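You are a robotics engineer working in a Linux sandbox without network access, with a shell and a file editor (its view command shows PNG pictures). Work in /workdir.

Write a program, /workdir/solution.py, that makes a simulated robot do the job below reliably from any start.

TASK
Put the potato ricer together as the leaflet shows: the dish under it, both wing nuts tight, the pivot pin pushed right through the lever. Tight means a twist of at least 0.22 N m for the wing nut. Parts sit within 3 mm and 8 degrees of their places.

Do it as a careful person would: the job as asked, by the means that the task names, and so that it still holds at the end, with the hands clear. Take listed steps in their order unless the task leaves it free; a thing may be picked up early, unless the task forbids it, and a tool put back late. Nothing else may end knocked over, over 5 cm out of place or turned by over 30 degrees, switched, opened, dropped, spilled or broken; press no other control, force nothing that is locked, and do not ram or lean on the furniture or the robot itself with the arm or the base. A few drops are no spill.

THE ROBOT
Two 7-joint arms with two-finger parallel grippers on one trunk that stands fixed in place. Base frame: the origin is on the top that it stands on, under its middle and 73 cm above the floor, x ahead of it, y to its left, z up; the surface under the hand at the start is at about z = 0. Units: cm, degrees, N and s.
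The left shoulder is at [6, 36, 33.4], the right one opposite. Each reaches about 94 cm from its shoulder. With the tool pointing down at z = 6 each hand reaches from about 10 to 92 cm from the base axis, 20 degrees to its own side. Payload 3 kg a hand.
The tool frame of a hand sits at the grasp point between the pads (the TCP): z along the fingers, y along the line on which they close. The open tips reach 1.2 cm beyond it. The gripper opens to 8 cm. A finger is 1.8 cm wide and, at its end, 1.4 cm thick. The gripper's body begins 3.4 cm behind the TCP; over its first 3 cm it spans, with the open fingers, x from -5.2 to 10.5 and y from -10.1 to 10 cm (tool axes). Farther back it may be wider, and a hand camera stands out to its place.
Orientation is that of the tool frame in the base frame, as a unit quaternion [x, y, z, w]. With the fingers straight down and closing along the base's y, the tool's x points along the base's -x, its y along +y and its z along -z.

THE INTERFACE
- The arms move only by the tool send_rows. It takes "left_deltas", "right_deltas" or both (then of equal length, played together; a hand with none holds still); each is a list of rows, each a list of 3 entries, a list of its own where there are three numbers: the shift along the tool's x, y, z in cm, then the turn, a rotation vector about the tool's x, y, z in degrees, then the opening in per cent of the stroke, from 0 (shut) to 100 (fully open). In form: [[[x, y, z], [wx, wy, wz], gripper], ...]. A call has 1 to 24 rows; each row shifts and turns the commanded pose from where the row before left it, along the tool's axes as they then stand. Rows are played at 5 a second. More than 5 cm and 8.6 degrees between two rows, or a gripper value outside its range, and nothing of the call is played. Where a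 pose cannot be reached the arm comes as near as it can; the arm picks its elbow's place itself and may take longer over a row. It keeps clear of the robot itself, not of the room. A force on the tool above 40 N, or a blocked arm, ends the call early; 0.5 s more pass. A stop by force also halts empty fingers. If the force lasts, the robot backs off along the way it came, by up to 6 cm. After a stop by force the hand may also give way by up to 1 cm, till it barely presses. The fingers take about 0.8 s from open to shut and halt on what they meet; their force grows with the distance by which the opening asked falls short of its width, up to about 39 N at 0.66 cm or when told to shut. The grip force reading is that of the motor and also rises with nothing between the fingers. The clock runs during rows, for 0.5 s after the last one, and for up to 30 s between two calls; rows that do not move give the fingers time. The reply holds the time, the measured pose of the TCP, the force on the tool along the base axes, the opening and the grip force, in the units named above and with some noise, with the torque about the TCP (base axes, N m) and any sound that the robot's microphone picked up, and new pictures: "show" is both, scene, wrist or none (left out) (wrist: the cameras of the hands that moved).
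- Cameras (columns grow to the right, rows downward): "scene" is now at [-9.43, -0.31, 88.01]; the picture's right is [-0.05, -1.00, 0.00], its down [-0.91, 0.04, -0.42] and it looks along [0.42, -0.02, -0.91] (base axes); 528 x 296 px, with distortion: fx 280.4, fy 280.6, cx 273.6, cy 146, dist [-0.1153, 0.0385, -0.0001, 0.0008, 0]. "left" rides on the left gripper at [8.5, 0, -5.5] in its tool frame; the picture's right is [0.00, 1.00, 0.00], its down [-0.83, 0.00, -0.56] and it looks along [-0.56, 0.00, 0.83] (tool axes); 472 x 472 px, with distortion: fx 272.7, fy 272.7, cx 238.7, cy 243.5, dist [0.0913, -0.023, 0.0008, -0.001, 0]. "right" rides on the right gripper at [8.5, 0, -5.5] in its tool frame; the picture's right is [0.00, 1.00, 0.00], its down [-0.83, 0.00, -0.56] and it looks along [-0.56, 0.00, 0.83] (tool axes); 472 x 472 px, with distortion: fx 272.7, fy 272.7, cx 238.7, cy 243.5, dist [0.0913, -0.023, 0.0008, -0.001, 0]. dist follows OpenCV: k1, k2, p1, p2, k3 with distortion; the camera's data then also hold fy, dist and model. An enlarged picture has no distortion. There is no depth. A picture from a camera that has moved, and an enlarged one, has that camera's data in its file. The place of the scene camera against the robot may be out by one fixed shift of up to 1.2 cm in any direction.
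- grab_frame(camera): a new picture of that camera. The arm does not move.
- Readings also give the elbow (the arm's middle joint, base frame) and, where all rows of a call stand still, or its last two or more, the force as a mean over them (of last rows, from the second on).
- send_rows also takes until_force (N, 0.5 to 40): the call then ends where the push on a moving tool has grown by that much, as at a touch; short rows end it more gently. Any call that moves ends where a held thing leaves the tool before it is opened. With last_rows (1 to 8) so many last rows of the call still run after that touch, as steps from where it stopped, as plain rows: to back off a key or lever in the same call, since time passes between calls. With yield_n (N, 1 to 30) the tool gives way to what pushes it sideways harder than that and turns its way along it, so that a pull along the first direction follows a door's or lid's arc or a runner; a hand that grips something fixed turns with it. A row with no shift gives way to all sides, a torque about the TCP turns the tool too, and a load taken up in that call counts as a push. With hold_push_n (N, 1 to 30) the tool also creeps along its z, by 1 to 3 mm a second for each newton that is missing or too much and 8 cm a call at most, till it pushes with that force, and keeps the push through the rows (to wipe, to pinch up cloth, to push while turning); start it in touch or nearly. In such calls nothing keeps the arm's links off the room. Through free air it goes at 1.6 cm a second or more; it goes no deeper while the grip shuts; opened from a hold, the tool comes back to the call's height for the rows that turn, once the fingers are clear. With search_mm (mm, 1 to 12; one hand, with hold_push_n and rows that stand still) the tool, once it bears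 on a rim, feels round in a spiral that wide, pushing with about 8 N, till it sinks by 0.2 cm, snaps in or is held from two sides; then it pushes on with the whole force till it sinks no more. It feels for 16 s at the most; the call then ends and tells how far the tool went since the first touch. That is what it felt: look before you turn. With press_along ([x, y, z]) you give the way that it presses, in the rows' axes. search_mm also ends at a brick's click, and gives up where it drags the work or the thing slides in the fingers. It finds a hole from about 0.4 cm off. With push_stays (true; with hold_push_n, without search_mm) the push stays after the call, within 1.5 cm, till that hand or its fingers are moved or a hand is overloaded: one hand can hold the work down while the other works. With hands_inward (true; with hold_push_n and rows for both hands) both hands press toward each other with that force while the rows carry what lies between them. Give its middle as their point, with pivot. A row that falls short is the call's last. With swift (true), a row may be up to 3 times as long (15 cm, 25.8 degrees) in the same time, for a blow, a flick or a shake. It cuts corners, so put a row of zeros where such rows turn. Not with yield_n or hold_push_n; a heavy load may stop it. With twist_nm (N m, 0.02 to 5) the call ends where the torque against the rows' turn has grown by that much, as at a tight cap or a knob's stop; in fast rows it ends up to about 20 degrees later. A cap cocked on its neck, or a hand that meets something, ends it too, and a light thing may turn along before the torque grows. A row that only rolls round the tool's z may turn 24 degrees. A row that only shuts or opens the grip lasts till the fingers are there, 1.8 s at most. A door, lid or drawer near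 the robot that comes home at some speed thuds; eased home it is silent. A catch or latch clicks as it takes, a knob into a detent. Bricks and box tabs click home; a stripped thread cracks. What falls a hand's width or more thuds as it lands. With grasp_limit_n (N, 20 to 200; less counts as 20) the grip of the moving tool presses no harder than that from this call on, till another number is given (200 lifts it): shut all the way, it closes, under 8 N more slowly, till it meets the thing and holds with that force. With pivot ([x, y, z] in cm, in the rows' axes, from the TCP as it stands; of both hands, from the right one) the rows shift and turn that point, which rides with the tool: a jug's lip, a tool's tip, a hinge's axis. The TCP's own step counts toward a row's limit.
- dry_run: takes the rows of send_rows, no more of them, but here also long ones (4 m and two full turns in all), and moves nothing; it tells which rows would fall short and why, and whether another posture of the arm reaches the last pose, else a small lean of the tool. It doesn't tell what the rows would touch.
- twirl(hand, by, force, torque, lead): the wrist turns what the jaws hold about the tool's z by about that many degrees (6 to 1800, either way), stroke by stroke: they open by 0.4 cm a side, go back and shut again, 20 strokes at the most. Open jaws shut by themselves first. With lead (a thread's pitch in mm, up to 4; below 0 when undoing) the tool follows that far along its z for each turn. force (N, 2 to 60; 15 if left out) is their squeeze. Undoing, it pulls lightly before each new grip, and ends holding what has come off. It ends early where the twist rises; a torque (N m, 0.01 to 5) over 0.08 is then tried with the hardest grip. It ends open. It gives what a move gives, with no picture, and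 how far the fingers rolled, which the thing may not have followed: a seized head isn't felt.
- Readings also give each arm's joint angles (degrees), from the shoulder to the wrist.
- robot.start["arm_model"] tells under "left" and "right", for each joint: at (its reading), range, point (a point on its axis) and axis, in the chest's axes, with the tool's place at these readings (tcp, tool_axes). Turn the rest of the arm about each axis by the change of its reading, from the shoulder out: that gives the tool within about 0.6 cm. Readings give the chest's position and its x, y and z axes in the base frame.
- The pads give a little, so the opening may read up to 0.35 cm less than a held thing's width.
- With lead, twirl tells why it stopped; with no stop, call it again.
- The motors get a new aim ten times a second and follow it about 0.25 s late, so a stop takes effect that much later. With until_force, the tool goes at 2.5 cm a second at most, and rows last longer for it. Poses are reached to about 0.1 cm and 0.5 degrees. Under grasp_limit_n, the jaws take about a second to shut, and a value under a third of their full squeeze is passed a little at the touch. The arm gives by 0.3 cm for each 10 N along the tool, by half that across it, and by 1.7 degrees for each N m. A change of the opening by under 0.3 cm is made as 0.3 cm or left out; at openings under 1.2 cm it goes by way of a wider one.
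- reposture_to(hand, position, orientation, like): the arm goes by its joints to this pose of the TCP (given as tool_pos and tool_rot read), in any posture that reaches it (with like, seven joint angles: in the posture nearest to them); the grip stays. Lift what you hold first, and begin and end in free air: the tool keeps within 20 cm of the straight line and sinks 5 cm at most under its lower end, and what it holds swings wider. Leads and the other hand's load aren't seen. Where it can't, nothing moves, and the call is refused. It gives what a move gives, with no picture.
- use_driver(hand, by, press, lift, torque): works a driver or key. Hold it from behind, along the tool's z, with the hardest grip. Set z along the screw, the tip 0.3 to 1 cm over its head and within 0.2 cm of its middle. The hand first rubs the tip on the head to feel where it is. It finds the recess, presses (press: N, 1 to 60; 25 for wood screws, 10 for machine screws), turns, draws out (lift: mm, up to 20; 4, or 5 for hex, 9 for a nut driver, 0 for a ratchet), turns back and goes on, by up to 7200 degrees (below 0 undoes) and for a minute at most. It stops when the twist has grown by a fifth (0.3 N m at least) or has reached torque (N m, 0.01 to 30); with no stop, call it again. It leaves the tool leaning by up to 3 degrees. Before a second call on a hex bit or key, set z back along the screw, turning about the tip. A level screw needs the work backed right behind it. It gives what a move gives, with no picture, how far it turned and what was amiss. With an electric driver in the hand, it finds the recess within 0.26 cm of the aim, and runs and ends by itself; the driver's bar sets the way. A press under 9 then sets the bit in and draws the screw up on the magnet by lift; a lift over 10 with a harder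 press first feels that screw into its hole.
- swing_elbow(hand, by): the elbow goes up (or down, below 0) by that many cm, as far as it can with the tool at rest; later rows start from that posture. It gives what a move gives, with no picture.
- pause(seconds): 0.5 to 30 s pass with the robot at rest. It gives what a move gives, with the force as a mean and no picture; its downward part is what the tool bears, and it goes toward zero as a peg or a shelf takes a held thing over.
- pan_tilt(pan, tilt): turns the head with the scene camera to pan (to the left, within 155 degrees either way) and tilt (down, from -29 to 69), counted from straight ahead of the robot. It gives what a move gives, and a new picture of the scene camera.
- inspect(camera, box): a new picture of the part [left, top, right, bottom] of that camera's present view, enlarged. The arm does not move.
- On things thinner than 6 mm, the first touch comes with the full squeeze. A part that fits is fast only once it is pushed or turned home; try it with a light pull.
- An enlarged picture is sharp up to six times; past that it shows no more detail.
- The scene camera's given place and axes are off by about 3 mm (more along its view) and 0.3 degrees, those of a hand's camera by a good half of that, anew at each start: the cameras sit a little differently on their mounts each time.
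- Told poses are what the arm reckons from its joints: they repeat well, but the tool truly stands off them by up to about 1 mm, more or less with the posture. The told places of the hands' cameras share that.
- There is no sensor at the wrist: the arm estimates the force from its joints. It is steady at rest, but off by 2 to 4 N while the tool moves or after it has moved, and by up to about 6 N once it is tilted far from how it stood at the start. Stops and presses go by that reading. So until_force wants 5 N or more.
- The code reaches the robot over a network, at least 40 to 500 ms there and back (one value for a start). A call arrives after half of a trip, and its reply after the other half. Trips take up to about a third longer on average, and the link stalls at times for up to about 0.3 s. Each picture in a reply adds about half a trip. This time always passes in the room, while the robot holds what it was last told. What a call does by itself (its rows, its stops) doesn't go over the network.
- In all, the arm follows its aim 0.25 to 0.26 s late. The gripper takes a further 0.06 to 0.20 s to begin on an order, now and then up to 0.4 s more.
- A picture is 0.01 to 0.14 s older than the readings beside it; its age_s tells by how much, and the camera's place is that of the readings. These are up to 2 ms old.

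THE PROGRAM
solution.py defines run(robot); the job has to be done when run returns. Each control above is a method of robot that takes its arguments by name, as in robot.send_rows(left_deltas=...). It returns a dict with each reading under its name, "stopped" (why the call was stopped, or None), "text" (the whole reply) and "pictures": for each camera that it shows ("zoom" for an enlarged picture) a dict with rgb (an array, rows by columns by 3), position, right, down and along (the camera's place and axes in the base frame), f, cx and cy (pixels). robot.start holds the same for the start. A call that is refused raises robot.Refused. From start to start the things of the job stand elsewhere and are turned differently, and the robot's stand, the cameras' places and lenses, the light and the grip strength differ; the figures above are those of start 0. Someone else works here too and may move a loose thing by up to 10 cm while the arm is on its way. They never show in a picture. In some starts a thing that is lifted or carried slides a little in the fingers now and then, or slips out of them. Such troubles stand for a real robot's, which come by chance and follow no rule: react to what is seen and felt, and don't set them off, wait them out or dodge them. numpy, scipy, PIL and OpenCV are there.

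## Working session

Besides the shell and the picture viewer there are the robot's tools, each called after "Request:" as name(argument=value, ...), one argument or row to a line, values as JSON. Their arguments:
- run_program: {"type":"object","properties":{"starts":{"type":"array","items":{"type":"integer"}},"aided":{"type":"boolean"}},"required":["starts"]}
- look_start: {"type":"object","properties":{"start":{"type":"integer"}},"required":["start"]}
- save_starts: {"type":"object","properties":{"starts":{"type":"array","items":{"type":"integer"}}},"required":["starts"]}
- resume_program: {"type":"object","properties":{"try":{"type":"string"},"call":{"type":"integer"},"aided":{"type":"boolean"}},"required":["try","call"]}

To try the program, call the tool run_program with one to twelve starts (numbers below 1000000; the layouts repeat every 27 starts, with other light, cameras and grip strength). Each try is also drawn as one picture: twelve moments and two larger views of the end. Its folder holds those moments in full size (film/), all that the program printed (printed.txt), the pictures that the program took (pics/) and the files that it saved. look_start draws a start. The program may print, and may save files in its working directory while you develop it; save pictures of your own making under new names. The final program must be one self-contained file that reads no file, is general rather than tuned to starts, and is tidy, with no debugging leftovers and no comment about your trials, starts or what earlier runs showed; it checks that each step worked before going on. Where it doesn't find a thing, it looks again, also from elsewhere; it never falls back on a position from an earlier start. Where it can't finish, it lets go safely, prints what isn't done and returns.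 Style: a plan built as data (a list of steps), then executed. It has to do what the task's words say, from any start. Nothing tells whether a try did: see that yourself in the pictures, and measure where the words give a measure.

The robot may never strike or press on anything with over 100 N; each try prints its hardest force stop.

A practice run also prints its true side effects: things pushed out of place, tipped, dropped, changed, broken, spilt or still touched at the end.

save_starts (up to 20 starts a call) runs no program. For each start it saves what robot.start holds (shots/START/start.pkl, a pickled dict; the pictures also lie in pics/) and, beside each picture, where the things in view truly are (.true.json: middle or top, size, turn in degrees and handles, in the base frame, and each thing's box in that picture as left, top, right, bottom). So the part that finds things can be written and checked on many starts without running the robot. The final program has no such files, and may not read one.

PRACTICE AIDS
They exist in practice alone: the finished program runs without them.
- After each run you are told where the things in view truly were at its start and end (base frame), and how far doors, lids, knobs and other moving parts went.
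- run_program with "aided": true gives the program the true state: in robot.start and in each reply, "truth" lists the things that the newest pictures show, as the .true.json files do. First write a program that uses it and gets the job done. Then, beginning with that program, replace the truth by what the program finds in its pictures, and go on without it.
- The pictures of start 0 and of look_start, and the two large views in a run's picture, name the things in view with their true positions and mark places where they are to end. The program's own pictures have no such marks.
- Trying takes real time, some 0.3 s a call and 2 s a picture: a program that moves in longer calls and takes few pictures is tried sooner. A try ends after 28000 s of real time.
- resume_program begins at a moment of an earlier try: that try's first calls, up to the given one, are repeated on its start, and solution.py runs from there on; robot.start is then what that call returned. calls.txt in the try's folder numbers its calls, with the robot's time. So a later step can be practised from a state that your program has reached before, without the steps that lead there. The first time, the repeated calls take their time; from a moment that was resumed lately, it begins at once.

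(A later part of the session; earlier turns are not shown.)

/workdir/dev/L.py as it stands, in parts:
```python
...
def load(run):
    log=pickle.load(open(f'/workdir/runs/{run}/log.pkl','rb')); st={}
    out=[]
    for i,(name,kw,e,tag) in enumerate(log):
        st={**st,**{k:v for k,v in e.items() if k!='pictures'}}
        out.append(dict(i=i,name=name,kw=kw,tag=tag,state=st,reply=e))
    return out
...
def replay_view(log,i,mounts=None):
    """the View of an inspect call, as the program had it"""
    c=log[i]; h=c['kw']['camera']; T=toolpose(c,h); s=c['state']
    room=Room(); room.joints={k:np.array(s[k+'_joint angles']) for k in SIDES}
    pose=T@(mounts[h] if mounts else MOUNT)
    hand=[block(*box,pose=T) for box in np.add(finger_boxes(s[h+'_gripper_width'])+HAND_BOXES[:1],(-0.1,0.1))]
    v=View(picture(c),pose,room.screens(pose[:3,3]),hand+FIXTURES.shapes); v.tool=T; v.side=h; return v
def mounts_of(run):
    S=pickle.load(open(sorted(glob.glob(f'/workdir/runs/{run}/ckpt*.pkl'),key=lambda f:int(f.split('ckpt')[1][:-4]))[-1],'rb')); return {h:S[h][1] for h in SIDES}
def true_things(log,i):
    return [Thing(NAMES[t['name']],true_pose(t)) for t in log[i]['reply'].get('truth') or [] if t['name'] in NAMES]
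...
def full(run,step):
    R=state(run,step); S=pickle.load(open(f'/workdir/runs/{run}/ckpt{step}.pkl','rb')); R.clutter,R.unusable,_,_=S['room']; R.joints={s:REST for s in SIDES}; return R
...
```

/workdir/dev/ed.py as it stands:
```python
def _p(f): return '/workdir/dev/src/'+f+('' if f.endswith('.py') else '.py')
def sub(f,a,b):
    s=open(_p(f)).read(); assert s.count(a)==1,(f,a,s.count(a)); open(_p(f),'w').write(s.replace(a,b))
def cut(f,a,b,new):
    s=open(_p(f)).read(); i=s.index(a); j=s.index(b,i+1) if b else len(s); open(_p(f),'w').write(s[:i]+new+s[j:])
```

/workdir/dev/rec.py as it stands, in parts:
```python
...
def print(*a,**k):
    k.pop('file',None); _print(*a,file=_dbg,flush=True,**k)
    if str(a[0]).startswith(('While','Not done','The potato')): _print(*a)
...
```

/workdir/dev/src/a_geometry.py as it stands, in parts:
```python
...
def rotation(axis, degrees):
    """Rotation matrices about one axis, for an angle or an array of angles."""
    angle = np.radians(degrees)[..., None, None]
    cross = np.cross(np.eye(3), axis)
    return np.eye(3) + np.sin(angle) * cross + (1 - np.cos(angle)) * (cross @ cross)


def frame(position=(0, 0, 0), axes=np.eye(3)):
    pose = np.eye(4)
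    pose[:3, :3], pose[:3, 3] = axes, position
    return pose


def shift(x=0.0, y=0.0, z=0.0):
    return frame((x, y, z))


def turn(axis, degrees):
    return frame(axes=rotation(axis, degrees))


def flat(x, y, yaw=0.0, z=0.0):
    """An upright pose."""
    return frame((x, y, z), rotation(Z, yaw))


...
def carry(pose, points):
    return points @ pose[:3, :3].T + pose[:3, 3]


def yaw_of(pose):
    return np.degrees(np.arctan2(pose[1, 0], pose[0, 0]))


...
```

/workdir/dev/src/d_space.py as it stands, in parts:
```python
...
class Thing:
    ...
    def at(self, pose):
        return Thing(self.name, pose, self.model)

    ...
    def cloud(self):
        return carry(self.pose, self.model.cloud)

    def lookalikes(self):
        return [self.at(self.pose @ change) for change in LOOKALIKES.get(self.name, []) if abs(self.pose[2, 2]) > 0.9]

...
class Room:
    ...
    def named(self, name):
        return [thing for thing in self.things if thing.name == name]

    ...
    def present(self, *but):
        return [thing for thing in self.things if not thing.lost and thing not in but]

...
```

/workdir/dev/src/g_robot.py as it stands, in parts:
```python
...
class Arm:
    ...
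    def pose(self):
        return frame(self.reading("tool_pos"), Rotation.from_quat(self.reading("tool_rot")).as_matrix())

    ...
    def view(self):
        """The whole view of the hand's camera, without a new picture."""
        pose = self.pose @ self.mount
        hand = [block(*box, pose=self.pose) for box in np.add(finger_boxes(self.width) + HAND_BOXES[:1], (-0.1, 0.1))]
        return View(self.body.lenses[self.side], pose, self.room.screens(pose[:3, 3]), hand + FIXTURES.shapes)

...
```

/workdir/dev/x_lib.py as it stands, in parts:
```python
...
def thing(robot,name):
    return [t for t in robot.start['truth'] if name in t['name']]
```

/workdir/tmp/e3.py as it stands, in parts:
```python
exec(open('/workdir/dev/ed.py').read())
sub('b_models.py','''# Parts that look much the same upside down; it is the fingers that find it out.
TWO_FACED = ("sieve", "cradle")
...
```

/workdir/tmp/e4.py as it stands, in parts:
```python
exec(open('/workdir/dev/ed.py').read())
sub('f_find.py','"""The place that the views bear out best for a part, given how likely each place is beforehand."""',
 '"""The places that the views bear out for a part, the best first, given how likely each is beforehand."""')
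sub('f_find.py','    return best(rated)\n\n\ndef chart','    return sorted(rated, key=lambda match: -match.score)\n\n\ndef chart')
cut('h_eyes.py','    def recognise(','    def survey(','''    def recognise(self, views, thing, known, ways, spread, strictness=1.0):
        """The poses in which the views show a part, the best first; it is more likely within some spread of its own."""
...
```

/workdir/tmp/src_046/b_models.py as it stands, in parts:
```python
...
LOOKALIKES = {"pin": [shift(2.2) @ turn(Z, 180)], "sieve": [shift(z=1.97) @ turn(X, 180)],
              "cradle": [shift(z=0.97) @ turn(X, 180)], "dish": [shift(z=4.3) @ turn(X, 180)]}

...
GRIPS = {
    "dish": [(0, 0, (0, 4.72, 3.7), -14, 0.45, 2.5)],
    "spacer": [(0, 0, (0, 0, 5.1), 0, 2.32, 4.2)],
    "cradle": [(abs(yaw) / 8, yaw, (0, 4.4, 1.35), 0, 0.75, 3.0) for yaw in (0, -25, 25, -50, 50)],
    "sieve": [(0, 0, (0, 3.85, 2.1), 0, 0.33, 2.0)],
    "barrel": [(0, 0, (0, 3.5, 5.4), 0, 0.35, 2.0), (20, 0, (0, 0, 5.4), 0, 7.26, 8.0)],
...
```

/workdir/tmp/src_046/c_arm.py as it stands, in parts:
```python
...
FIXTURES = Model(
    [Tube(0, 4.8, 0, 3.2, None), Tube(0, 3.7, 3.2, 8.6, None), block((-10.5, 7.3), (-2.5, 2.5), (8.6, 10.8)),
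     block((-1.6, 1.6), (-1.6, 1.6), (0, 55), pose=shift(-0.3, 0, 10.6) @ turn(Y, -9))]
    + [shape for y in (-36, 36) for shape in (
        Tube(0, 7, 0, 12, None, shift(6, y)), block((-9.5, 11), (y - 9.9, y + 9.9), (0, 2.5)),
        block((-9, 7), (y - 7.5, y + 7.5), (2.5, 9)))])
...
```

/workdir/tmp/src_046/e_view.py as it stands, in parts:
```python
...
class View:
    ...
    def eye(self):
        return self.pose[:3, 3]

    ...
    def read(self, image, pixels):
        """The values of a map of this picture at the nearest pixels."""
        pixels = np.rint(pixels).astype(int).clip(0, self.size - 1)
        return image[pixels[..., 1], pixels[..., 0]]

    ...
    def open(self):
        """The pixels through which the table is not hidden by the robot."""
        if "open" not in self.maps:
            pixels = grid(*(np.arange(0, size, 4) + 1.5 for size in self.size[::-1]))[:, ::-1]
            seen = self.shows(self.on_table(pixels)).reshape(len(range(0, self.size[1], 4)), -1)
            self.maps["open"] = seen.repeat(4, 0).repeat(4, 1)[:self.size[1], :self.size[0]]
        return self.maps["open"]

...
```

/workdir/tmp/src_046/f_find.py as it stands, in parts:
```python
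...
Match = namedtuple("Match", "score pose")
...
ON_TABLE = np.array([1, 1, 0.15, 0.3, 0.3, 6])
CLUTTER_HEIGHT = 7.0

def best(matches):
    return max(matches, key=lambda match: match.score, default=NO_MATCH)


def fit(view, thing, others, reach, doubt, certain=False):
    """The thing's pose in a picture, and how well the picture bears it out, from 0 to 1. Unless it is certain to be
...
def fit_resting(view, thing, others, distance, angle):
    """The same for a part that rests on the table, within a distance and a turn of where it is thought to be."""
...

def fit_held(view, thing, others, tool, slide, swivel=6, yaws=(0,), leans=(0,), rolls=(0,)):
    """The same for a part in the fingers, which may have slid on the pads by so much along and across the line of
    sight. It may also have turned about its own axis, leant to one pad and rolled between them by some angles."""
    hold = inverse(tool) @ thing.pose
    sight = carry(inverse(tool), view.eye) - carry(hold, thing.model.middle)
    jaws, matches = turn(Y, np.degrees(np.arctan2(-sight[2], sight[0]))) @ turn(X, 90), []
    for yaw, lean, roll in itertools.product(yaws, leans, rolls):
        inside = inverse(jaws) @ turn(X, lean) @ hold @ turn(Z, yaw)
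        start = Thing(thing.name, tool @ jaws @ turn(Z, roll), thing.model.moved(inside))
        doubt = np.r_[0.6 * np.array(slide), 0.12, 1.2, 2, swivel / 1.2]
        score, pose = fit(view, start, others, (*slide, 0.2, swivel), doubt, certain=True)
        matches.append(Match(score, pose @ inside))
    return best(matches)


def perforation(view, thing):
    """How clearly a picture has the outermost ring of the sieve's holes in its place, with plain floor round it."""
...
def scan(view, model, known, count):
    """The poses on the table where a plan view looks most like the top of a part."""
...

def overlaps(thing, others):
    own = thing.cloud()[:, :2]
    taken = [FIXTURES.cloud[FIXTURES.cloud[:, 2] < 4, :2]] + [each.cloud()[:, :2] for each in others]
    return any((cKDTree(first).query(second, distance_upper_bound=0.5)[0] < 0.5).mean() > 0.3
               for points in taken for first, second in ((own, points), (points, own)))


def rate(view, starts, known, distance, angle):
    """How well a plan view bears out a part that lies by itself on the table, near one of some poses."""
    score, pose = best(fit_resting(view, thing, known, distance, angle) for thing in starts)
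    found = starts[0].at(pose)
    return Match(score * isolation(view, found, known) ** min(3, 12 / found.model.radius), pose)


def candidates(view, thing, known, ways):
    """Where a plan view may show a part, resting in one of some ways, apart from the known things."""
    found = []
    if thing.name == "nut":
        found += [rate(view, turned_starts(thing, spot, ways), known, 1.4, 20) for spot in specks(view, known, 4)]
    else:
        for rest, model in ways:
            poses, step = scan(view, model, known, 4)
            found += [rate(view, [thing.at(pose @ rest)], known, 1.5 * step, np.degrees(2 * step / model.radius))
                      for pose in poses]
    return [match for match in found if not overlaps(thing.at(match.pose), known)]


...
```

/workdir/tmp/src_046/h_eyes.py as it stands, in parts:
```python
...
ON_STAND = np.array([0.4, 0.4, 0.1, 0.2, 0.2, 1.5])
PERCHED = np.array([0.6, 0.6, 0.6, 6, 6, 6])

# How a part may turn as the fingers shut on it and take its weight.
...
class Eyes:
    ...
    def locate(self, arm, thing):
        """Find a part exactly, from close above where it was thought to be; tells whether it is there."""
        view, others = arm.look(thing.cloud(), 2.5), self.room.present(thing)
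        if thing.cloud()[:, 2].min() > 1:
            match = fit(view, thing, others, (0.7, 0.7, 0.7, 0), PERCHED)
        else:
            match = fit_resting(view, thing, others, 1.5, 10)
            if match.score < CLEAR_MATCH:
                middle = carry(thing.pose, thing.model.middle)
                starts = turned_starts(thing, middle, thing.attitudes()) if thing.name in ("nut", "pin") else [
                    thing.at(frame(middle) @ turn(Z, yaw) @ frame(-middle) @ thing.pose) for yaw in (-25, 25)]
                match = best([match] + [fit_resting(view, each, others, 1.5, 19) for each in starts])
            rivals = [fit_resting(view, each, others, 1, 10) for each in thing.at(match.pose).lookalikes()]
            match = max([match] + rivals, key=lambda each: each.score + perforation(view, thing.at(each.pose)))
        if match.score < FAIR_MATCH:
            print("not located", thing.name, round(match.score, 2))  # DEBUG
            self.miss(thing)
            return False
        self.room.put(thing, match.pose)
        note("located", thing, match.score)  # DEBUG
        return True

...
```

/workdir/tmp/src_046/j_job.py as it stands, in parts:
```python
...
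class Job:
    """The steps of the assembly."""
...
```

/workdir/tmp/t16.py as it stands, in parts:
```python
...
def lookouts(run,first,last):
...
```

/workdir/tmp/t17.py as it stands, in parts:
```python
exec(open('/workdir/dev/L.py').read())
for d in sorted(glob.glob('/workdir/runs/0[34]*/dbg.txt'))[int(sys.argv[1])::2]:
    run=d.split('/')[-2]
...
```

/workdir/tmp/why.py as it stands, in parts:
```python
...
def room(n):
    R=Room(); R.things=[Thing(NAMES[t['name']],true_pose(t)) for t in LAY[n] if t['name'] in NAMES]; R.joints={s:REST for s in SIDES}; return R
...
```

View /workdir/tmp/a.png

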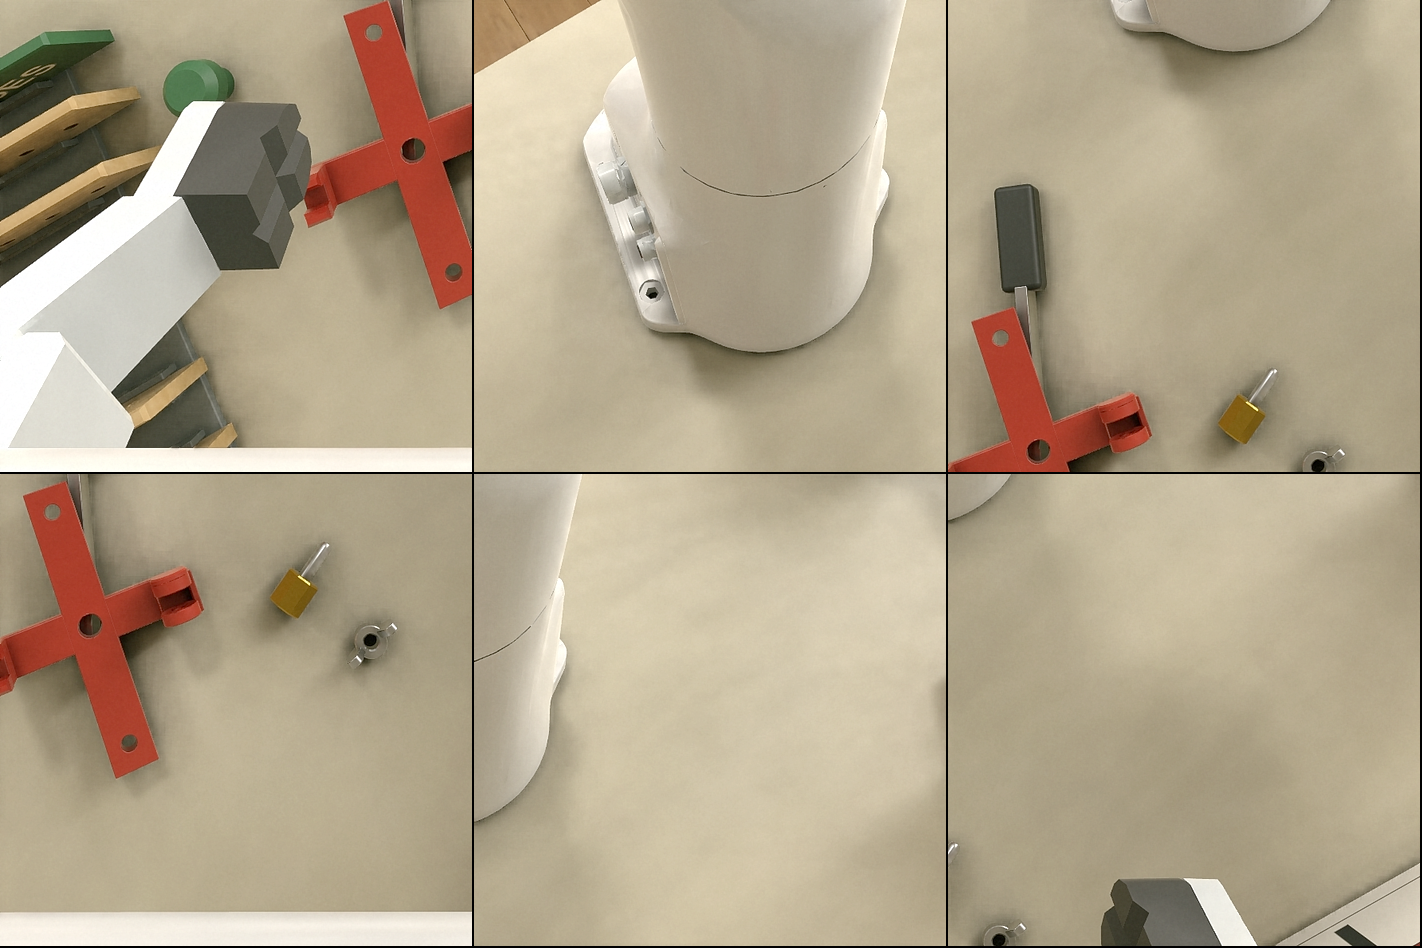

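```bash
cd /workdir; cat dev/slips.py; python3 dev/slips.py 020 2>&1 | cut -c1-200 | tail -120
```

```text
exec(open('/workdir/dev/L.py').read())
import re
for d in sorted(glob.glob('/workdir/runs/*/dbg.txt')):
    run=d.split('/')[-2]
    if run[:3]<sys.argv[1] or not os.path.exists(d[:-7]+'log.pkl'): continue
    L=open(d).read().split('\n'); ev=[]
    for k,l in enumerate(L):
        m=re.search(r'the (\w+) slipped out',l)
        if m:
            n=[int(x) for ll in L[max(0,k-3):k] for x in re.findall(r'#(\d+)',ll)]
            ev.append((m.group(1),n[-1] if n else 0))
    if not ev: continue
    log=load(run)
    for name,i in ev:
        c=log[i]; h=c['kw'].get('hand') or next((s for s in SIDES if s+'_deltas' in c['kw']),'left'); T=toolpose(c,h)
        after=[t for e in log[i+3:i+14] for t in e['reply'].get('truth') or [] if NAMES.get(t['name'])==name]
        seen={(tuple(t['centre']),t['tilt']) for t in after}
        print(run,name,'#%d'%i,c['name'][:4],'tool',T[:3,3].round(0),sorted(seen,key=lambda s:length(np.subtract(s[0],T[:3,3])[:2]))[:2])
022_start14 cradle #194 send tool [45. 60. 21.] [((40.1, 58.6, 0.5), 0)]
022_start14 plunger #285 send tool [60.  0. 20.] [((60.0, -0.1, 5.5), 0)]
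022_start6 cradle #51 send tool [34. -2.  8.] [((38.7, -1.2, 0.5), 0)]
024_start6 cradle #70 send tool [34. -2.  8.] [((38.4, -1.3, 0.5), 0)]
025_start14 spacer #139 send tool [31. 58. 17.] [((24.2, 59.5, 1.1), 90), ((12.2, 63.5, 2.8), 0)]
025_start6 cradle #73 send tool [34. -2.  8.] [((38.4, -0.7, 0.5), 0)]
031_start65 spacer #137 send tool [15. 66. 15.] [((16.6, 62.2, 1.1), 90), ((28.5, 68.0, 22.6), 0)]
031_start76 sieve #209 send tool [ 39. -20.  13.] [((39.1, -19.3, 1.0), 0)]
032_start50 cradle #86 send tool [31. -2.  8.] [((35.4, -3.1, 0.5), 0)]
032_start50 cradle #131 send tool [39. 18.  3.] [((40.0, 22.0, 0.5), 0)]
032_start50 cradle #152 send tool [39. 18.  8.] [((40.4, 22.6, 0.5), 0)]
032_start50 cradle #170 send tool [42. 26. 11.] [((41.3, 21.8, 0.5), 0)]
032_start50 cradle #188 send tool [40. 18.  8.] [((42.3, 22.1, 0.5), 0)]
032_start50 cradle #206 send tool [44. 26.  8.] [((42.8, 21.2, 0.5), 0)]
032_start50 cradle #224 send tool [44. 25.  8.] []
032_start57 cradle #69 send tool [ 37. -11.   8.] [((31.7, -9.7, 0.5), 0)]
032_start88 plunger #232 send tool [ 42. -33.  23.] [((42.0, -33.1, 5.5), 0)]
032_start88 lever #492 send tool [ 34. -56.  13.] [((33.7, -55.2, 0.9), 0)]
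032_start93 nut #399 send tool [18. 69. 18.] [((13.9, 69.1, 1.0), 0), ((18.6, 11.6, 17.8), 0)]
033_start50 cradle #70 send tool [39. 11. 27.] [((54.6, 17.8, 0.5), 0)]
034_start50 cradle #151 send tool [40. -2.  8.] [((40.8, 4.4, 0.5), 0)]
035_start28 nut #434 repo tool [ 39. -44.  27.] [((39.5, -44.4, 1.0), 0)]
035_start31 cradle #218 send tool [32. 12. 22.] [((27.8, 11.8, 15.0), 9)]
035_start35 cradle #185 send tool [39. 60. 10.] [((36.5, 57.5, 0.5), 0)]
035_start35 nut #424 repo tool [43. 60. 26.] [((43.1, 60.4, 1.0), 0), ((26.3, 7.5, 17.8), 0)]
035_start37 plunger #212 send tool [ 41. -33.  18.] [((41.4, -33.3, 5.5), 0)]
035_start37 plunger #233 send tool [ 41. -33.  23.] [((41.6, -33.5, 5.5), 0)]
035_start50 bridge #288 send tool [46. 15. 17.] [((45.7, 15.8, 2.4), 0)]
038_start51 dish #184 send tool [29. 26. 13.] [((26.2, 22.4, 2.2), 0)]
038_start51 dish #208 send tool [29. 26. 13.] [((26.5, 22.5, 2.2), 0)]
038_start52 lever #73 send tool [ 50. -10.  15.] [((49.7, -9.9, 0.9), 0)]
038_start52 spacer #289 send tool [32. 56. 25.] [((39.2, 44.3, 2.3), 119), ((7.9, 63.2, 2.8), 0)]
038_start53 nut #312 send tool [29. 20. 25.] [((29.2, 20.3, 1.0), 0), ((45.9, -45.5, 1.0), 0)]
038_start53 nut #444 repo tool [ 37. -16.  27.] [((39.1, -30.9, 0.8), 124), ((27.2, 8.1, 17.8), 0)]
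039_start53 nut #100 send tool [ 39. -23.  13.] [((27.8, -12.5, 0.8), 124), ((27.2, 8.1, 17.8), 0)]
041_start58 bridge #95 send tool [ 50. -11.   5.] [((49.9, -14.2, 2.4), 0)]
041_start60 cradle #73 repo tool [41.  4. 26.] [((37.8, 0.1, 0.5), 0)]
041_start60 lever #558 send tool [ 31. -61.  25.] [((30.7, -61.0, 0.9), 0)]
041_start62 lever #548 send tool [44. -7.  9.] [((44.2, -6.0, 0.9), 0)]
041_start69 barrel #251 send tool [43. 28. 25.] [((33.7, 40.6, 3.6), 90)]
041_start69 barrel #272 send tool [36. 41. 20.] [((36.4, 40.7, 3.0), 180)]
041_start79 sieve #206 send tool [33. 36. 25.] [((43.0, 52.5, 1.0), 180)]
042_start1 sieve #70 send tool [ 37. -10.  17.] [((34.8, -13.3, 1.0), 0)]
042_start1 cradle #114 send tool [34. -4. 21.] [((34.0, 2.5, 0.5), 0)]
046_start101 plunger #294 send tool [42. 14. 20.] [((43.8, 12.1, 5.5), 0)]
046_start103 bridge #288 send tool [ 11. -57.  14.] [((11.1, -53.3, 2.4), 0)]
046_start104 sieve #218 send tool [ 36. -22.  15.] [((35.4, -23.1, 1.0), 0)]
046_start106 nut #322 send tool [49.  5. 21.] [((49.4, 5.4, 1.0), 0), ((32.3, 66.1, 1.0), 0)]
046_start108 spacer #110 repo tool [18.  3. 26.] [((16.4, 5.3, 2.8), 0), ((4.1, 7.5, 2.8), 0)]
046_start108 pin #538 send tool [ 52. -25.  15.] [((51.4, -24.0, 1.0), 0)]
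046_start108 pin #558 send tool [ 52. -25.  17.] [((49.6, -37.5, 1.0), 135)]
048_start109 bridge #12 repo tool [ 21. -52.  25.] [((28.2, -62.0, 4.1), 17)]
```

```bash
cd /workdir; grep -n -A14 "spacer slipped" runs/038_start52/dbg.txt | cut -c1-160; head -40 runs/040_start52/dbg.txt | cut -c1-160; cat dev/L.py
```

```text
128:While trying to slip on the first spacer: the spacer slipped out of the left hand.
129-identify spacer 0.31@41,42/90
130-   located spacer 0.58 err [ 1.93 -1.75  1.47]  tilt 90.0/119 #302 cpu 141
131-plan spacer left 54.6 18.0
132-   located spacer 0.52 err [ 1.74 -1.97  1.47]  tilt 90.0/119 #306 cpu 142
133-there spacer [-0.09 -0.08  0.04 -1.35 -0.08  0.  ] 0.52 #309 cpu 142
134-grip spacer 2.3 27.5
135-hold spacer [ 0.34  0.01 -0.1   1.2  11.27 -1.36] 0.58
136-   held spacer 0.58 err [ 1.97 -2.05  2.81]  tilt 101.2/119 #312 cpu 143
137-hold spacer [-0.15 -0.    0.28 -0.43 19.81  2.13] 0.85
138-   held spacer 0.85 err [ 1.14 -0.23  0.35]  tilt 19.5/18 #315 cpu 144
139-hold spacer [-0.03 -0.01 -0.    0.04 -0.62  0.06] 0.83
140-   held spacer 0.83 err [ 0.13 -0.03 -0.05]  tilt 0.7/2 #319 cpu 145
141-guide post [ 0.2  -0.06  0.03  0.02  0.01 -0.  ] 0.21
142-whole [ 0.06 -0.23 -0.01  0.   -0.01  0.29] 0.65
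== 4 slip on the first spacer 403.8 #0 cpu 1
plan spacer left 13.5 8.0
not located spacer 0.07
identify spacer 0.23@32,57/90 0.11@28,60/90 0.11@31,58/0
   located spacer 0.84 err [ 1.88 -2.07  1.47]  tilt 90.0/90 #17 cpu 8
plan spacer left 35.3 18.0
   located spacer 0.93 err [ 1.82 -2.14  1.47]  tilt 90.0/90 #20 cpu 9
there spacer [ 0.   -0.03  0.04 -0.19  0.21 -0.04] 0.93 #23 cpu 9
grip spacer 2.33 27.6
hold spacer [ 0.06  0.01  0.06 -0.03 -0.82 -0.01] 0.95
   held spacer 0.95 err [-1.77  2.08  1.44]  tilt 89.2/90 #26 cpu 10
hold spacer [ 0.   -0.    0.01  0.04  0.14 -0.09] 0.73
   held spacer 0.73 err [0.15 0.04 0.01]  tilt 0.4/179 #29 cpu 11
guide post [-0.04 -0.14 -0.02 -0.    0.03 -0.  ] 0.76
   stand stand 0.76 err [-0.03 -0.03  0.  ] yaw -1.8 tilt 0.0/0 #30 cpu 11
lower spacer -0.25 [ 0.06  0.01 -0.25] [1.1, 0.4, 1.7] #33 cpu 11
hold spacer [-0.01  0.    0.    0.02 -0.5  -0.02] 0.82
   held spacer 0.82 err [ 0.05  0.03 -0.04]  tilt 0.5/180 #34 cpu 12
seat spacer [-0.06  0.09  0.07  0.44 -0.77 -0.01] 0.63
   seated spacer 0.63 err [0.04 0.04 0.  ]  tilt 0.0/180 #37 cpu 12
== 5 slip on the second spacer 453.1 #37 cpu 12
plan spacer left 21.5 8.0
   located spacer 0.86 err [-0.01  0.12  0.  ]  tilt 0.0/0 #42 cpu 17
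there spacer [ 0.05  0.1   0.19 -0.84  0.36 -0.  ] 0.93 #45 cpu 17
grip spacer 2.25 28.2
hold spacer [-0.11  0.01 -0.12 -0.05  2.25  0.01] 0.9
   held spacer 0.90 err [0.11 0.16 0.19]  tilt 2.3/0 #48 cpu 17
hold spacer [ 0.2  -0.    0.22 -0.1  -1.81  0.02] 0.92
   held spacer 0.92 err [ 0.04 -0.06 -0.02]  tilt 1.5/2 #52 cpu 19
guide post [ 0.12  0.31  0.02 -0.03 -0.03  0.  ] 0.7
   stand stand 0.70 err [ 0.29 -0.12  0.  ] yaw -1.8 tilt 0.0/0 #53 cpu 19
lower spacer -0.34 [-0.04  0.03 -0.34] [0.5, 0.7, 0.5] #56 cpu 19
hold spacer [ 0.22 -0.    0.22 -0.01 -1.15 -0.  ] 0.83
   held spacer 0.83 err [ 0.08 -0.06 -0.04]  tilt 0.9/1 #57 cpu 20
seat spacer [ 0.14 -0.05  0.09  0.18 -0.19 -0.01] 0.78
   seated spacer 0.78 err [ 0.12 -0.19  0.  ]  tilt 0.0/0 #60 cpu 20
The potato ricer is put together.
"""offline helpers: loads the sources into this namespace"""
import glob,pickle,sys,time,os
for _f in sorted(glob.glob('/workdir/dev/src/*.py')): exec(compile(open(_f).read(),_f,'exec'))
np.set_printoptions(precision=2, suppress=True, linewidth=200)
_r=open('/workdir/dev/rec.py').read(); exec(_r[_r.index('NAMES='):_r.index('class Rec')])
def load(run):
    log=pickle.load(open(f'/workdir/runs/{run}/log.pkl','rb')); st={}
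    out=[]
    for i,(name,kw,e,tag) in enumerate(log):
        st={**st,**{k:v for k,v in e.items() if k!='pictures'}}
        out.append(dict(i=i,name=name,kw=kw,tag=tag,state=st,reply=e))
    return out
def picture(c,cam=None):
    ps=c['reply']['pictures']; p=dict(ps[cam] if cam else list(ps.values())[0]); p['rgb']=cv2.imdecode(p['rgb'],1); return p
def toolpose(c,h): return frame(c['state'][h+'_tool_pos'],Rotation.from_quat(c['state'][h+'_tool_rot']).as_matrix())
def truth(log):
    T={}
    for c in log:
        for t in c['reply'].get('truth') or []: T[(t['name'],round(t['centre'][0]/2),round(t['centre'][1]/2))]=t
    return [Thing(NAMES[t['name']],true_pose(t)) for t in T.values() if t['name'] in NAMES]
def sheet(f,ims,cols,scale=1):
    ims=[np.clip(i,0,255).astype(np.uint8) for i in ims]
    if scale!=1: ims=[cv2.resize(i,None,fx=scale,fy=scale,interpolation=cv2.INTER_AREA if scale<1 else cv2.INTER_CUBIC) for i in ims]
    h=max(i.shape[0] for i in ims)+2;w=max(i.shape[1] for i in ims)+2
    M=np.zeros((h*((len(ims)+cols-1)//cols),w*cols,3),np.uint8)
    for k,i in enumerate(ims): M[k//cols*h:k//cols*h+i.shape[0],k%cols*w:k%cols*w+i.shape[1]]=i
    cv2.imwrite('/workdir/tmp/'+f,M[...,::-1])
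def draw(view,things,im=None,col=(0,255,0),step=.15,scale=1):
    if im is None: im=cv2.resize(np.clip(255*(view.rgb/255)**.8,0,255).astype(np.uint8),None,fx=scale,fy=scale,interpolation=cv2.INTER_CUBIC)
    for t in things:
        P,D=t.model.edges(carry(inverse(t.pose),view.eye),step)
        for x,y in (view.project(carry(t.pose,P))+.5)*scale-.5:
            if 0<=x<im.shape[1]-1 and 0<=y<im.shape[0]-1: im[int(round(y)),int(round(x))]=col
    return im
def closeups(runs,name):
    out=[]
    for run in runs:
        log=load(run); T=truth(log)
        for c in log:
            if c['tag']==name and c['name']=='inspect':
                v=View(picture(c)); h=c['kw']['camera']; v.tool=toolpose(c,h); v.side=h; v.run=run
                t=min([t for t in T if t.name==name],key=lambda t:length(t.pose[:2,3]-v.tool[:2,3]))
                v.hand=[block(*b,pose=v.tool) for b in finger_boxes(8)]
                out.append((v,Thing(name,t.pose.copy()),[o for o in T if o is not t]))
    return out
def quickfit(v,t,others,reach=.5,doubt=(1,1,.1,.1,.1,5)):
    P0=t.pose; o=Outline(v,t,others); t.pose=o.search(P0,(reach,reach,0,2 if t.model.symmetry else 0))
    o=Outline(v,t,others); t.pose=o.refine(t.pose,P0,np.array(doubt)); return o,untwist(inverse(P0)@t.pose)
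R18=['018_start%d'%n for n in(27,30,31,34,35,38,39,41)]
def rect(v,P,o,a,b,ar,br,s=100,gam=.6,step=.5):
    """ortho picture of plane o+a*i+b*j (part frame P)"""
    A=np.arange(ar[0],ar[1],1/s);B=np.arange(br[1],br[0],-1/s)
    pts=np.array(o,float)+A[None,:,None]*np.array(a)+B[:,None,None]*np.array(b)
    im=(255*(v.sample(v.project(carry(P,pts)))/255).clip(0,1)**gam).astype(np.uint8).copy(); ov=im.copy()
    for x in np.arange(np.ceil(ar[0]/step)*step,ar[1],step):
        c=int(round((x-ar[0])*s)); cv2.line(ov,(c,0),(c,len(B)),(0,255,255),1); cv2.putText(im,'%g'%x,(c+2,12),0,.4,(0,0,255),1);cv2.putText(ov,'%g'%x,(c+2,12),0,.4,(0,0,255),1)
    for y in np.arange(np.ceil(br[0]/step)*step,br[1],step):
        c=int(round((br[1]-y)*s)); cv2.line(ov,(0,c),(len(A),c),(0,255,255),1); cv2.putText(im,'%g'%y,(2,c-2),0,.4,(0,0,255),1);cv2.putText(ov,'%g'%y,(2,c-2),0,.4,(0,0,255),1)
    return cv2.addWeighted(im,.7,ov,.3,0)
def shot(run,i,name):
    log=load(run); T=truth(log); v=View(picture(log[i])); 
    ts=[t for t in T if t.name==name]; t=min(ts,key=lambda t:length(v.project(t.pose[:3,3])-236)); return v,t
def mosaic(run,tag='scene',side=None):
    log=load(run); cs=[c for c in log if c['tag']==tag and c['name']=='inspect' and (side is None or c['kw']['camera']==side)]
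    room=Room(); room.joints={s:np.array(cs[0]['state'][s+'_joint angles']) for s in SIDES}
    B=room.robot_balls()[np.r_[0:14,len(MAST):len(MAST)+2*len(BALL_RADII)]]
    e=View(picture(cs[0])).eye; B=B[length(B[:,:3]-e)>B[:,3]+14]
    hand=[] if side is None else [block(*b,pose=toolpose(cs[0],side)) for b in finger_boxes(8)]
    tiles=[View(picture(c),balls=B,hand=hand) for c in cs]
    return tiles,truth(log)
def replay_view(log,i,mounts=None):
    """the View of an inspect call, as the program had it"""
    c=log[i]; h=c['kw']['camera']; T=toolpose(c,h); s=c['state']
    room=Room(); room.joints={k:np.array(s[k+'_joint angles']) for k in SIDES}
    pose=T@(mounts[h] if mounts else MOUNT)
    hand=[block(*box,pose=T) for box in np.add(finger_boxes(s[h+'_gripper_width'])+HAND_BOXES[:1],(-0.1,0.1))]
    v=View(picture(c),pose,room.screens(pose[:3,3]),hand+FIXTURES.shapes); v.tool=T; v.side=h; return v
def mounts_of(run):
    S=pickle.load(open(sorted(glob.glob(f'/workdir/runs/{run}/ckpt*.pkl'),key=lambda f:int(f.split('ckpt')[1][:-4]))[-1],'rb')); return {h:S[h][1] for h in SIDES}
def true_things(log,i):
    return [Thing(NAMES[t['name']],true_pose(t)) for t in log[i]['reply'].get('truth') or [] if t['name'] in NAMES]
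def state(run,step):
    S=pickle.load(open(f'/workdir/runs/{run}/ckpt{step}.pkl','rb')); R=Room()
    R.things=[Thing(n,p) for n,p,_,_ in S['things']]
    for t,(_,_,f,l) in zip(R.things,S['things']): t.fitted,t.lost=f,l
    return R
def step_of(run,i):
    s=0
    for l in open(f'/workdir/runs/{run}/dbg.txt'):
        if l.startswith('==') and int(l.split('#')[1].split()[0])<i: s=int(l.split()[1])
    return s
def full(run,step):
    R=state(run,step); S=pickle.load(open(f'/workdir/runs/{run}/ckpt{step}.pkl','rb')); R.clutter,R.unusable,_,_=S['room']; R.joints={s:REST for s in SIDES}; return R
def why(R,thing):
    rows=[]
    for side in SIDES:
        S=Space(R,side,[thing])
        for g in grasps(thing.name):
            for end,_ in stances(thing,g):
                hg=min(S.hand_gap(p,g.opening) for p in(end,shift(z=6)@end)); Q=postures(side,end)
                if not len(Q): continue
                jm=joint_margin(Q); ag=S.arm_gap(Q); og=S.own_hand_gap(end,Q)
                sc=np.minimum(np.minimum(ag,og)-ARM_MARGIN,(jm-JOINT_MARGIN)/3); k=sc.argmax()
                rows.append((min(sc[k],hg-HAND_MARGIN),side,g.cost,hg,jm[k],ag[k],og[k],end[:3,3],Q[k].round()))
    for r in sorted(rows,key=lambda r:-r[0])[:5]: print('%.1f %s cost %.0f hand %.1f joint %.0f arm %.1f own %.1f'%r[:7],*r[7:])
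def mark(): return ""
def note(*a): pass
```

```bash
cd /workdir; cat > tmp/t20.py <<'E'
import sys; sys.argv=sys.argv[:1]
exec(open('/workdir/tmp/t16.py').read())
R=full('046_start109',10); t=R.named('bridge')[0]; known=R.present(t); V=lookouts('048_start109',13,76)
print(len(V))
for v in V:
    for label,kn in (('all',known),('nolever',[k for k in known if k.name!='lever'])):
        poses,step=scan(v,t.model,kn,4)
        ms=[rate(v,[t.at(p)],kn,1.5*step,np.degrees(2*step/t.model.radius)) for p in poses]
        print(v.eye.round(),label,['%.2f@%.1f,%.1f/%.0f ov%d'%(m.score,*m.pose[:2,3],yaw_of(m.pose),overlaps(t.at(m.pose),kn)) for m in ms])
E
python3 tmp/t20.py
```

```text
6
[ 27. -49.  43.] all ['0.41@28.1,-63.3/-9 ov1', '0.38@28.0,-63.3/171 ov1', '0.19@28.0,-63.4/-98 ov1', '0.20@28.0,-63.4/82 ov1']
[ 27. -49.  43.] nolever ['0.40@28.0,-63.3/-9 ov0', '0.38@28.0,-63.3/171 ov0', '0.20@28.0,-63.3/-99 ov0', '0.21@28.0,-63.3/82 ov0']
[ 27. -48.  42.] all ['0.40@28.1,-63.4/-9 ov1', '0.36@28.0,-63.4/172 ov1', '0.17@28.0,-63.2/-97 ov1', '0.18@28.0,-63.4/81 ov1']
[ 27. -48.  42.] nolever ['0.40@28.1,-63.3/-9 ov0', '0.37@28.0,-63.4/171 ov0', '0.18@28.0,-63.4/81 ov0', '0.19@28.0,-63.3/-100 ov0']
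[ 37. -38.  43.] all ['0.26@28.0,-62.2/-11 ov1', '0.27@27.7,-63.4/169 ov1', '0.21@27.4,-63.8/-101 ov1', '0.20@27.4,-63.9/79 ov1']
[ 37. -38.  43.] nolever ['0.30@27.7,-63.4/-11 ov0', '0.27@27.6,-63.5/169 ov0', '0.20@27.4,-63.8/-101 ov0', '0.19@27.4,-63.9/79 ov0']
[ 35. -10.  42.] all []
[ 35. -10.  42.] nolever []
[37.  0. 43.] all []
[37.  0. 43.] nolever []
[37. 38. 42.] all []
[37. 38. 42.] nolever []
```

```bash
cd /workdir; python3 - <<'E'
exec(open('/workdir/dev/ed.py').read())
cut('f_find.py','def overlaps(thing, others):','def rate(view','''def overlap(thing, points):
    """The share of a part that lies over some points, or of these that lie under it, whichever is greater."""
    own, points = thing.cloud()[:, :2], points[:, :2]
    return max((cKDTree(first).query(second, distance_upper_bound=0.5)[0] < 0.5).mean()
               for first, second in ((own, points), (points, own)))


def is_mistaken(thing, known):
    """Whether a part is seen where a fixture or a known thing is; it may lie across a part of other colours."""
    taken = [each.cloud() for each in known if each.name not in GRIPS or set(thing.model.paints) & set(each.model.paints)]
    return any(overlap(thing, points) > 0.3 for points in taken + [FIXTURES.cloud[FIXTURES.cloud[:, 2] < 4]])


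''')
sub('f_find.py','if not overlaps(thing.at(match.pose), known)]','if not is_mistaken(thing.at(match.pose), known)]')
sub('f_find.py','''def fit_held(view''','''def fit_propped(view, thing):
    """The same for a part that seems to lie flat, but may have one side up on something else."""
    middle, matches = carry(thing.pose, thing.model.middle), []
    for way, tilt in itertools.product(range(0, 360, 45), (9, 20)):
        pose = frame(middle, rotation(rotation(Z, way) @ X, tilt)) @ frame(-middle) @ thing.pose
        rise = -carry(pose, thing.model.cloud)[:, 2].min() * (view.eye - middle) / (view.eye - middle)[2]
        matches.append(fit(view, thing.at(frame(rise) @ pose), [], (1, 1, 0.8, 5 * bool(thing.model.symmetry)), PERCHED))
    return best(matches)


def fit_held(view''')
sub('h_eyes.py','''PERCHED = np.array([0.6, 0.6, 0.6, 6, 6, 6])
''','')
sub('f_find.py','''CLUTTER_HEIGHT = 7.0''','''PERCHED = np.array([0.6, 0.6, 0.6, 6, 6, 6])
CLUTTER_HEIGHT = 7.0''')
sub('h_eyes.py','''            match = max([match] + rivals, key=lambda each: each.score + perforation(view, thing.at(each.pose)))
''','''            if any(overlap(thing.at(match.pose), each.cloud()) > 0.05 for each in others):
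                rivals += [fit_propped(view, thing.at(each.pose)) for each in [match] + rivals]
            match = max([match] + rivals, key=lambda each: each.score + perforation(view, thing.at(each.pose)))
''')
sub('b_models.py','''"dish": [shift(z=4.3) @ turn(X, 180)]}''','''"dish": [shift(z=4.3) @ turn(X, 180)],
              "bridge": [turn(Z, 180)]}''')
E
grep -n "overlaps" dev/src/*.py; head -5 runs/048_start109/calls.txt; sed -n 268,276p runs/048_start109/calls.txt | cut -c1-150; wc -l runs/048_start109/calls.txt
```

```text
1 1.5 s pan_tilt
2 3.5 s send_rows
3 4.9 s send_rows
4 7.2 s reposture_to
5 8.4 s send_rows
268 459.9 s inspect
269 461.6 s send_rows
270 464.0 s send_rows
271 464.1 s inspect
272 478.2 s reposture_to
273 481.0 s reposture_to
274 482.4 s send_rows
275 482.5 s inspect
276 482.6 s inspect
785 runs/048_start109/calls.txt
```

```bash
cd /workdir; python3 - <<'E'
exec(open('/workdir/dev/ed.py').read())
sub('f_find.py','''PERCHED))
    return best(matches)
''','''PERCHED))
    score, pose = best(matches)
    return Match(0.9 * score, pose)
''')
sub('f_find.py','''but may have one side up on something else."""''','''but may have one side up on something else, which is less likely."""''')
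E
cat > tmp/t21.py <<'E'
exec(open('/workdir/dev/L.py').read())
import re
for d in sorted(glob.glob('/workdir/runs/0[34]*/dbg.txt')):
    run=d.split('/')[-2]
    ns=[int(m) for m in re.findall(r'located bridge .*#(\d+)',open(d).read())]
    if not ns or not glob.glob(d[:-7]+'ckpt*') or not os.path.exists(d[:-7]+'log.pkl'): continue
    log=load(run); M=mounts_of(run); out=[]
    for i in ns:
        if log[i]['name']!='inspect': continue
        T=true_things(log,i); b=[t for t in T if t.name=='bridge']
        if not b: continue
        v=replay_view(log,i,M); b=b[0]; O=[t for t in T if t is not b]
        m=fit_resting(v,b,O,1.5,10); r=fit_resting(v,b.at(m.pose).lookalikes()[0],O,1,10)
        out.append('%.2f/%.2f'%(m.score,r.score))
    print(run,*out)
E
python3 tmp/t21.py 2>&1 | tail -50
cat > tmp/res.py <<'E'
RESUME=('046_start109',10); STOP_AT=11
_fit=Job.perform
def _p(self,step):
    t=self.room.named('bridge')[0]; t.lost=True; t.pose=flat(21,-47,-92,18)
    for a in self.arms.values(): a.way_out=0
    _fit(self,step)
Job.perform=_p
E
bash dev/build.sh dev/rec.py tmp/res.py
```

```text
031_start54 0.71/0.55
031_start65 0.77/0.62
031_start66 0.78/0.66
031_start76 0.76/0.56
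032_start28 0.77/0.59
032_start32 0.80/0.62 0.79/0.68
032_start36 0.79/0.65 0.75/0.61
032_start45 0.78/0.56 0.77/0.61
032_start57 0.79/0.69
032_start88 0.76/0.61
032_start93 0.77/0.62 0.70/0.60
035_start28 0.78/0.66 0.77/0.66
035_start29 0.76/0.61
035_start31 0.78/0.65
035_start32 0.79/0.64 0.77/0.60
035_start35 0.69/0.55 0.78/0.64
035_start37 0.74/0.59
035_start40 0.56/0.34 0.79/0.65
035_start50 0.67/0.66 0.76/0.62 0.75/0.60
038_start43 0.79/0.71 0.78/0.64
038_start44 0.80/0.65 0.74/0.61
038_start46 0.76/0.59
038_start47 0.73/0.54 0.77/0.63
038_start48 0.78/0.59 0.78/0.66 0.77/0.62
038_start51 0.69/0.66 0.78/0.64
038_start52 0.74/0.60
038_start53 0.74/0.58
041_start58 0.78/0.63 0.67/0.46 0.68/0.55
041_start60 0.71/0.56 0.80/0.71
041_start62 0.76/0.62 0.75/0.60 0.76/0.61
041_start69 0.78/0.64 0.77/0.65
041_start70 0.79/0.65
041_start75 0.77/0.59 0.77/0.65 0.79/0.65
041_start80 0.74/0.59
041_start92 0.80/0.63
046_start100 0.71/0.58
046_start101 0.76/0.56 0.78/0.63
046_start102 0.78/0.60 0.77/0.63 0.69/0.50 0.79/0.64
046_start103 0.76/0.57 0.73/0.54 0.68/0.68 0.75/0.65
046_start104 0.75/0.61 0.75/0.62
046_start105 0.68/0.50 0.73/0.54 0.74/0.61
046_start106 0.77/0.62 0.77/0.67
046_start107 0.69/0.52
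046_start108 0.79/0.68
046_start109 0.79/0.59 0.78/0.67
047_start109 0.78/0.59 0.78/0.65
048_start109 0.78/0.59
2434 solution.py
```

Request:
resume_program(
  try="048_start109",
  call=274,
  aided=true,
)

```text
start 109: the program ran to its end; ended at 583 s after 33 calls; force stops 0; side effects: none; picture: runs/049_start109/film.png
truly, at the start (base frame, cm): ricer stand middle [21.9, -23.8, 9.2], turned -95.0 degrees; mash dish middle [14.4, -2.2, 2.2], turned -111.0 degrees; spacer tube middle [9.2, 11.3, 2.8], turned -101.0 degrees; spacer tube middle [15.0, 12.1, 2.8], turned -61.0 degrees; ricer cradle middle [34.0, 2.7, 0.5], turned -93.0 degrees; ricing sieve middle [34.7, -13.4, 1.0], turned -91.0 degrees; ricer barrel middle [38.7, -26.5, 3.0], turned -105.0 degrees; ricer plunger middle [35.3, -38.4, 5.5], turned -79.0 degrees; pivot pin middle [31.9, -50.3, 1.0], turned -66.0 degrees; wing nut middle [14.2, 17.7, 1.0], turned -98.0 degrees; wing nut middle [37.1, -48.9, 1.0], turned -78.0 degrees; ricer leaflet middle [54.8, -20.0, 13.3], turned -91.0 degrees
truly, at the end (base frame, cm): ricer stand middle [29.4, -1.3, 9.2], turned -117.0 degrees; mash dish middle [29.4, -1.3, 3.7], turned -48.0 degrees; spacer tube middle [26.3, -7.5, 4.3], turned -57.0 degrees; spacer tube middle [32.5, 5.0, 4.3], turned -97.0 degrees; ricer cradle middle [29.4, -1.3, 7.5], turned 63.0 degrees; ricing sieve middle [29.5, -1.4, 8.4], turned 169.0 degrees; ricer barrel middle [29.5, -1.3, 10.7], turned -143.0 degrees; ricer plunger middle [29.5, -1.2, 13.2], turned -137.0 degrees; ricer bridge middle [29.7, -1.4, 18.2], turned -117.0 degrees; ricer lever middle [21.9, -60.6, 0.9], turned -113.0 degrees; pivot pin middle [31.9, -50.3, 1.0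], turned -66.0 degrees; wing nut middle [14.2, 17.7, 1.0], turned -98.0 degrees; ricer leaflet middle [54.8, -20.0, 13.3], turned -91.0 degrees
The potato ricer is put together.
```

```bash
cd /workdir; cut -c1-150 runs/049_start109/dbg.txt | head -40
```

```text
== 10 put the bridge on the posts 482.4 #0 cpu 0
identify bridge 0.31@28,-63/0 0.31@28,-63/0 0.27@28,-63/0
   located bridge 0.59 err [-0.39 -0.4   1.98] yaw -0.3 tilt 13.4/17 #13 cpu 84
plan bridge right 23.7 2.0
   located bridge 0.72 err [-0.28 -0.44  2.32] yaw -0.3 tilt 13.1/17 #16 cpu 131
there bridge [ 0.04 -0.05 -0.01 -2.04 -0.11  0.17] 0.79 #19 cpu 131
grip bridge 2.37 29.2
hold bridge [-0.02  0.02 -0.06  0.48 -1.07 -0.42] 0.74
   held bridge 0.74 err [-0.27 -0.59  2.31] yaw 0.3 tilt 14.2/17 #22 cpu 133
hold bridge [ 0.03 -0.01 -0.02  0.23 -0.76  0.22] 0.72
   held bridge 0.72 err [0.03 0.06 0.31] yaw -0.1 tilt 1.0/3 #26 cpu 135
guide posts [ 0.07 -0.13  0.04  0.02  0.01  0.26] 0.52
   stand stand 0.52 err [0.05 0.08 0.  ] yaw 0.4 tilt 0.0/0 #27 cpu 135
lower bridge -0.06 [-0.    0.02 -0.06] [-1.7, -1.3, 1.8] #29 cpu 135
hold bridge [ 0.01  0.   -0.02  0.06 -0.26  0.11] 0.68
   held bridge 0.68 err [0.06 0.04 0.07] yaw 0.2 tilt 0.4/1 #30 cpu 138
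seat bridge [-0.01  0.03  0.04  0.37  0.09 -0.13] 0.7
   seated bridge 0.70 err [0.06 0.02 0.1 ] yaw 0.4 tilt 0.0/1 #33 cpu 138
The potato ricer is put together.
```

```bash
cd /workdir; python3 - <<'E'
exec(open('/workdir/dev/ed.py').read())
sub('b_models.py','''"dish": [shift(z=4.3) @ turn(X, 180)],
              "bridge": [turn(Z, 180)]}''','''"dish": [shift(z=4.3) @ turn(X, 180)]}''')
E
cat > tmp/res.py <<'E'
RESUME=('046_start109',10); STOP_AT=11
E
bash dev/build.sh dev/rec.py tmp/res.py
```

```text
2427 solution.py
```

Request:
resume_program(
  try="046_start109",
  call=260,
  aided=true,
)

```text
start 109: the program ran to its end; ended at 528 s after 40 calls; force stops 0; side effects: none; picture: runs/050_start109/film.png
truly, at the start (base frame, cm): ricer stand middle [21.9, -23.8, 9.2], turned -95.0 degrees; mash dish middle [14.4, -2.2, 2.2], turned -111.0 degrees; spacer tube middle [9.2, 11.3, 2.8], turned -101.0 degrees; spacer tube middle [15.0, 12.1, 2.8], turned -61.0 degrees; ricer cradle middle [34.0, 2.7, 0.5], turned -93.0 degrees; ricing sieve middle [34.7, -13.4, 1.0], turned -91.0 degrees; ricer barrel middle [38.7, -26.5, 3.0], turned -105.0 degrees; ricer plunger middle [35.3, -38.4, 5.5], turned -79.0 degrees; pivot pin middle [31.9, -50.3, 1.0], turned -66.0 degrees; wing nut middle [14.2, 17.7, 1.0], turned -98.0 degrees; wing nut middle [37.1, -48.9, 1.0], turned -78.0 degrees; ricer leaflet middle [54.8, -20.0, 13.3], turned -91.0 degrees
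truly, at the end (base frame, cm): ricer stand middle [29.4, -1.3, 9.2], turned -117.0 degrees; mash dish middle [29.4, -1.3, 3.7], turned -48.0 degrees; spacer tube middle [26.3, -7.5, 4.3], turned -57.0 degrees; spacer tube middle [32.5, 5.0, 4.3], turned -97.0 degrees; ricer cradle middle [29.4, -1.3, 7.5], turned 63.0 degrees; ricing sieve middle [29.5, -1.4, 8.4], turned 169.0 degrees; ricer barrel middle [29.5, -1.3, 10.7], turned -143.0 degrees; ricer plunger middle [29.4, -1.3, 13.2], turned -136.0 degrees; ricer bridge middle [29.8, -1.4, 18.2], turned -117.0 degrees; ricer lever middle [21.9, -60.6, 0.9], turned -113.0 degrees; pivot pin middle [31.9, -50.3, 1.0], turned -66.0 degrees; wing nut middle [14.2, 17.7, 1.0], turned -98.0 degrees; ricer leaflet middle [54.8, -20.0, 13.3], turned -91.0 degrees
The potato ricer is put together.
```

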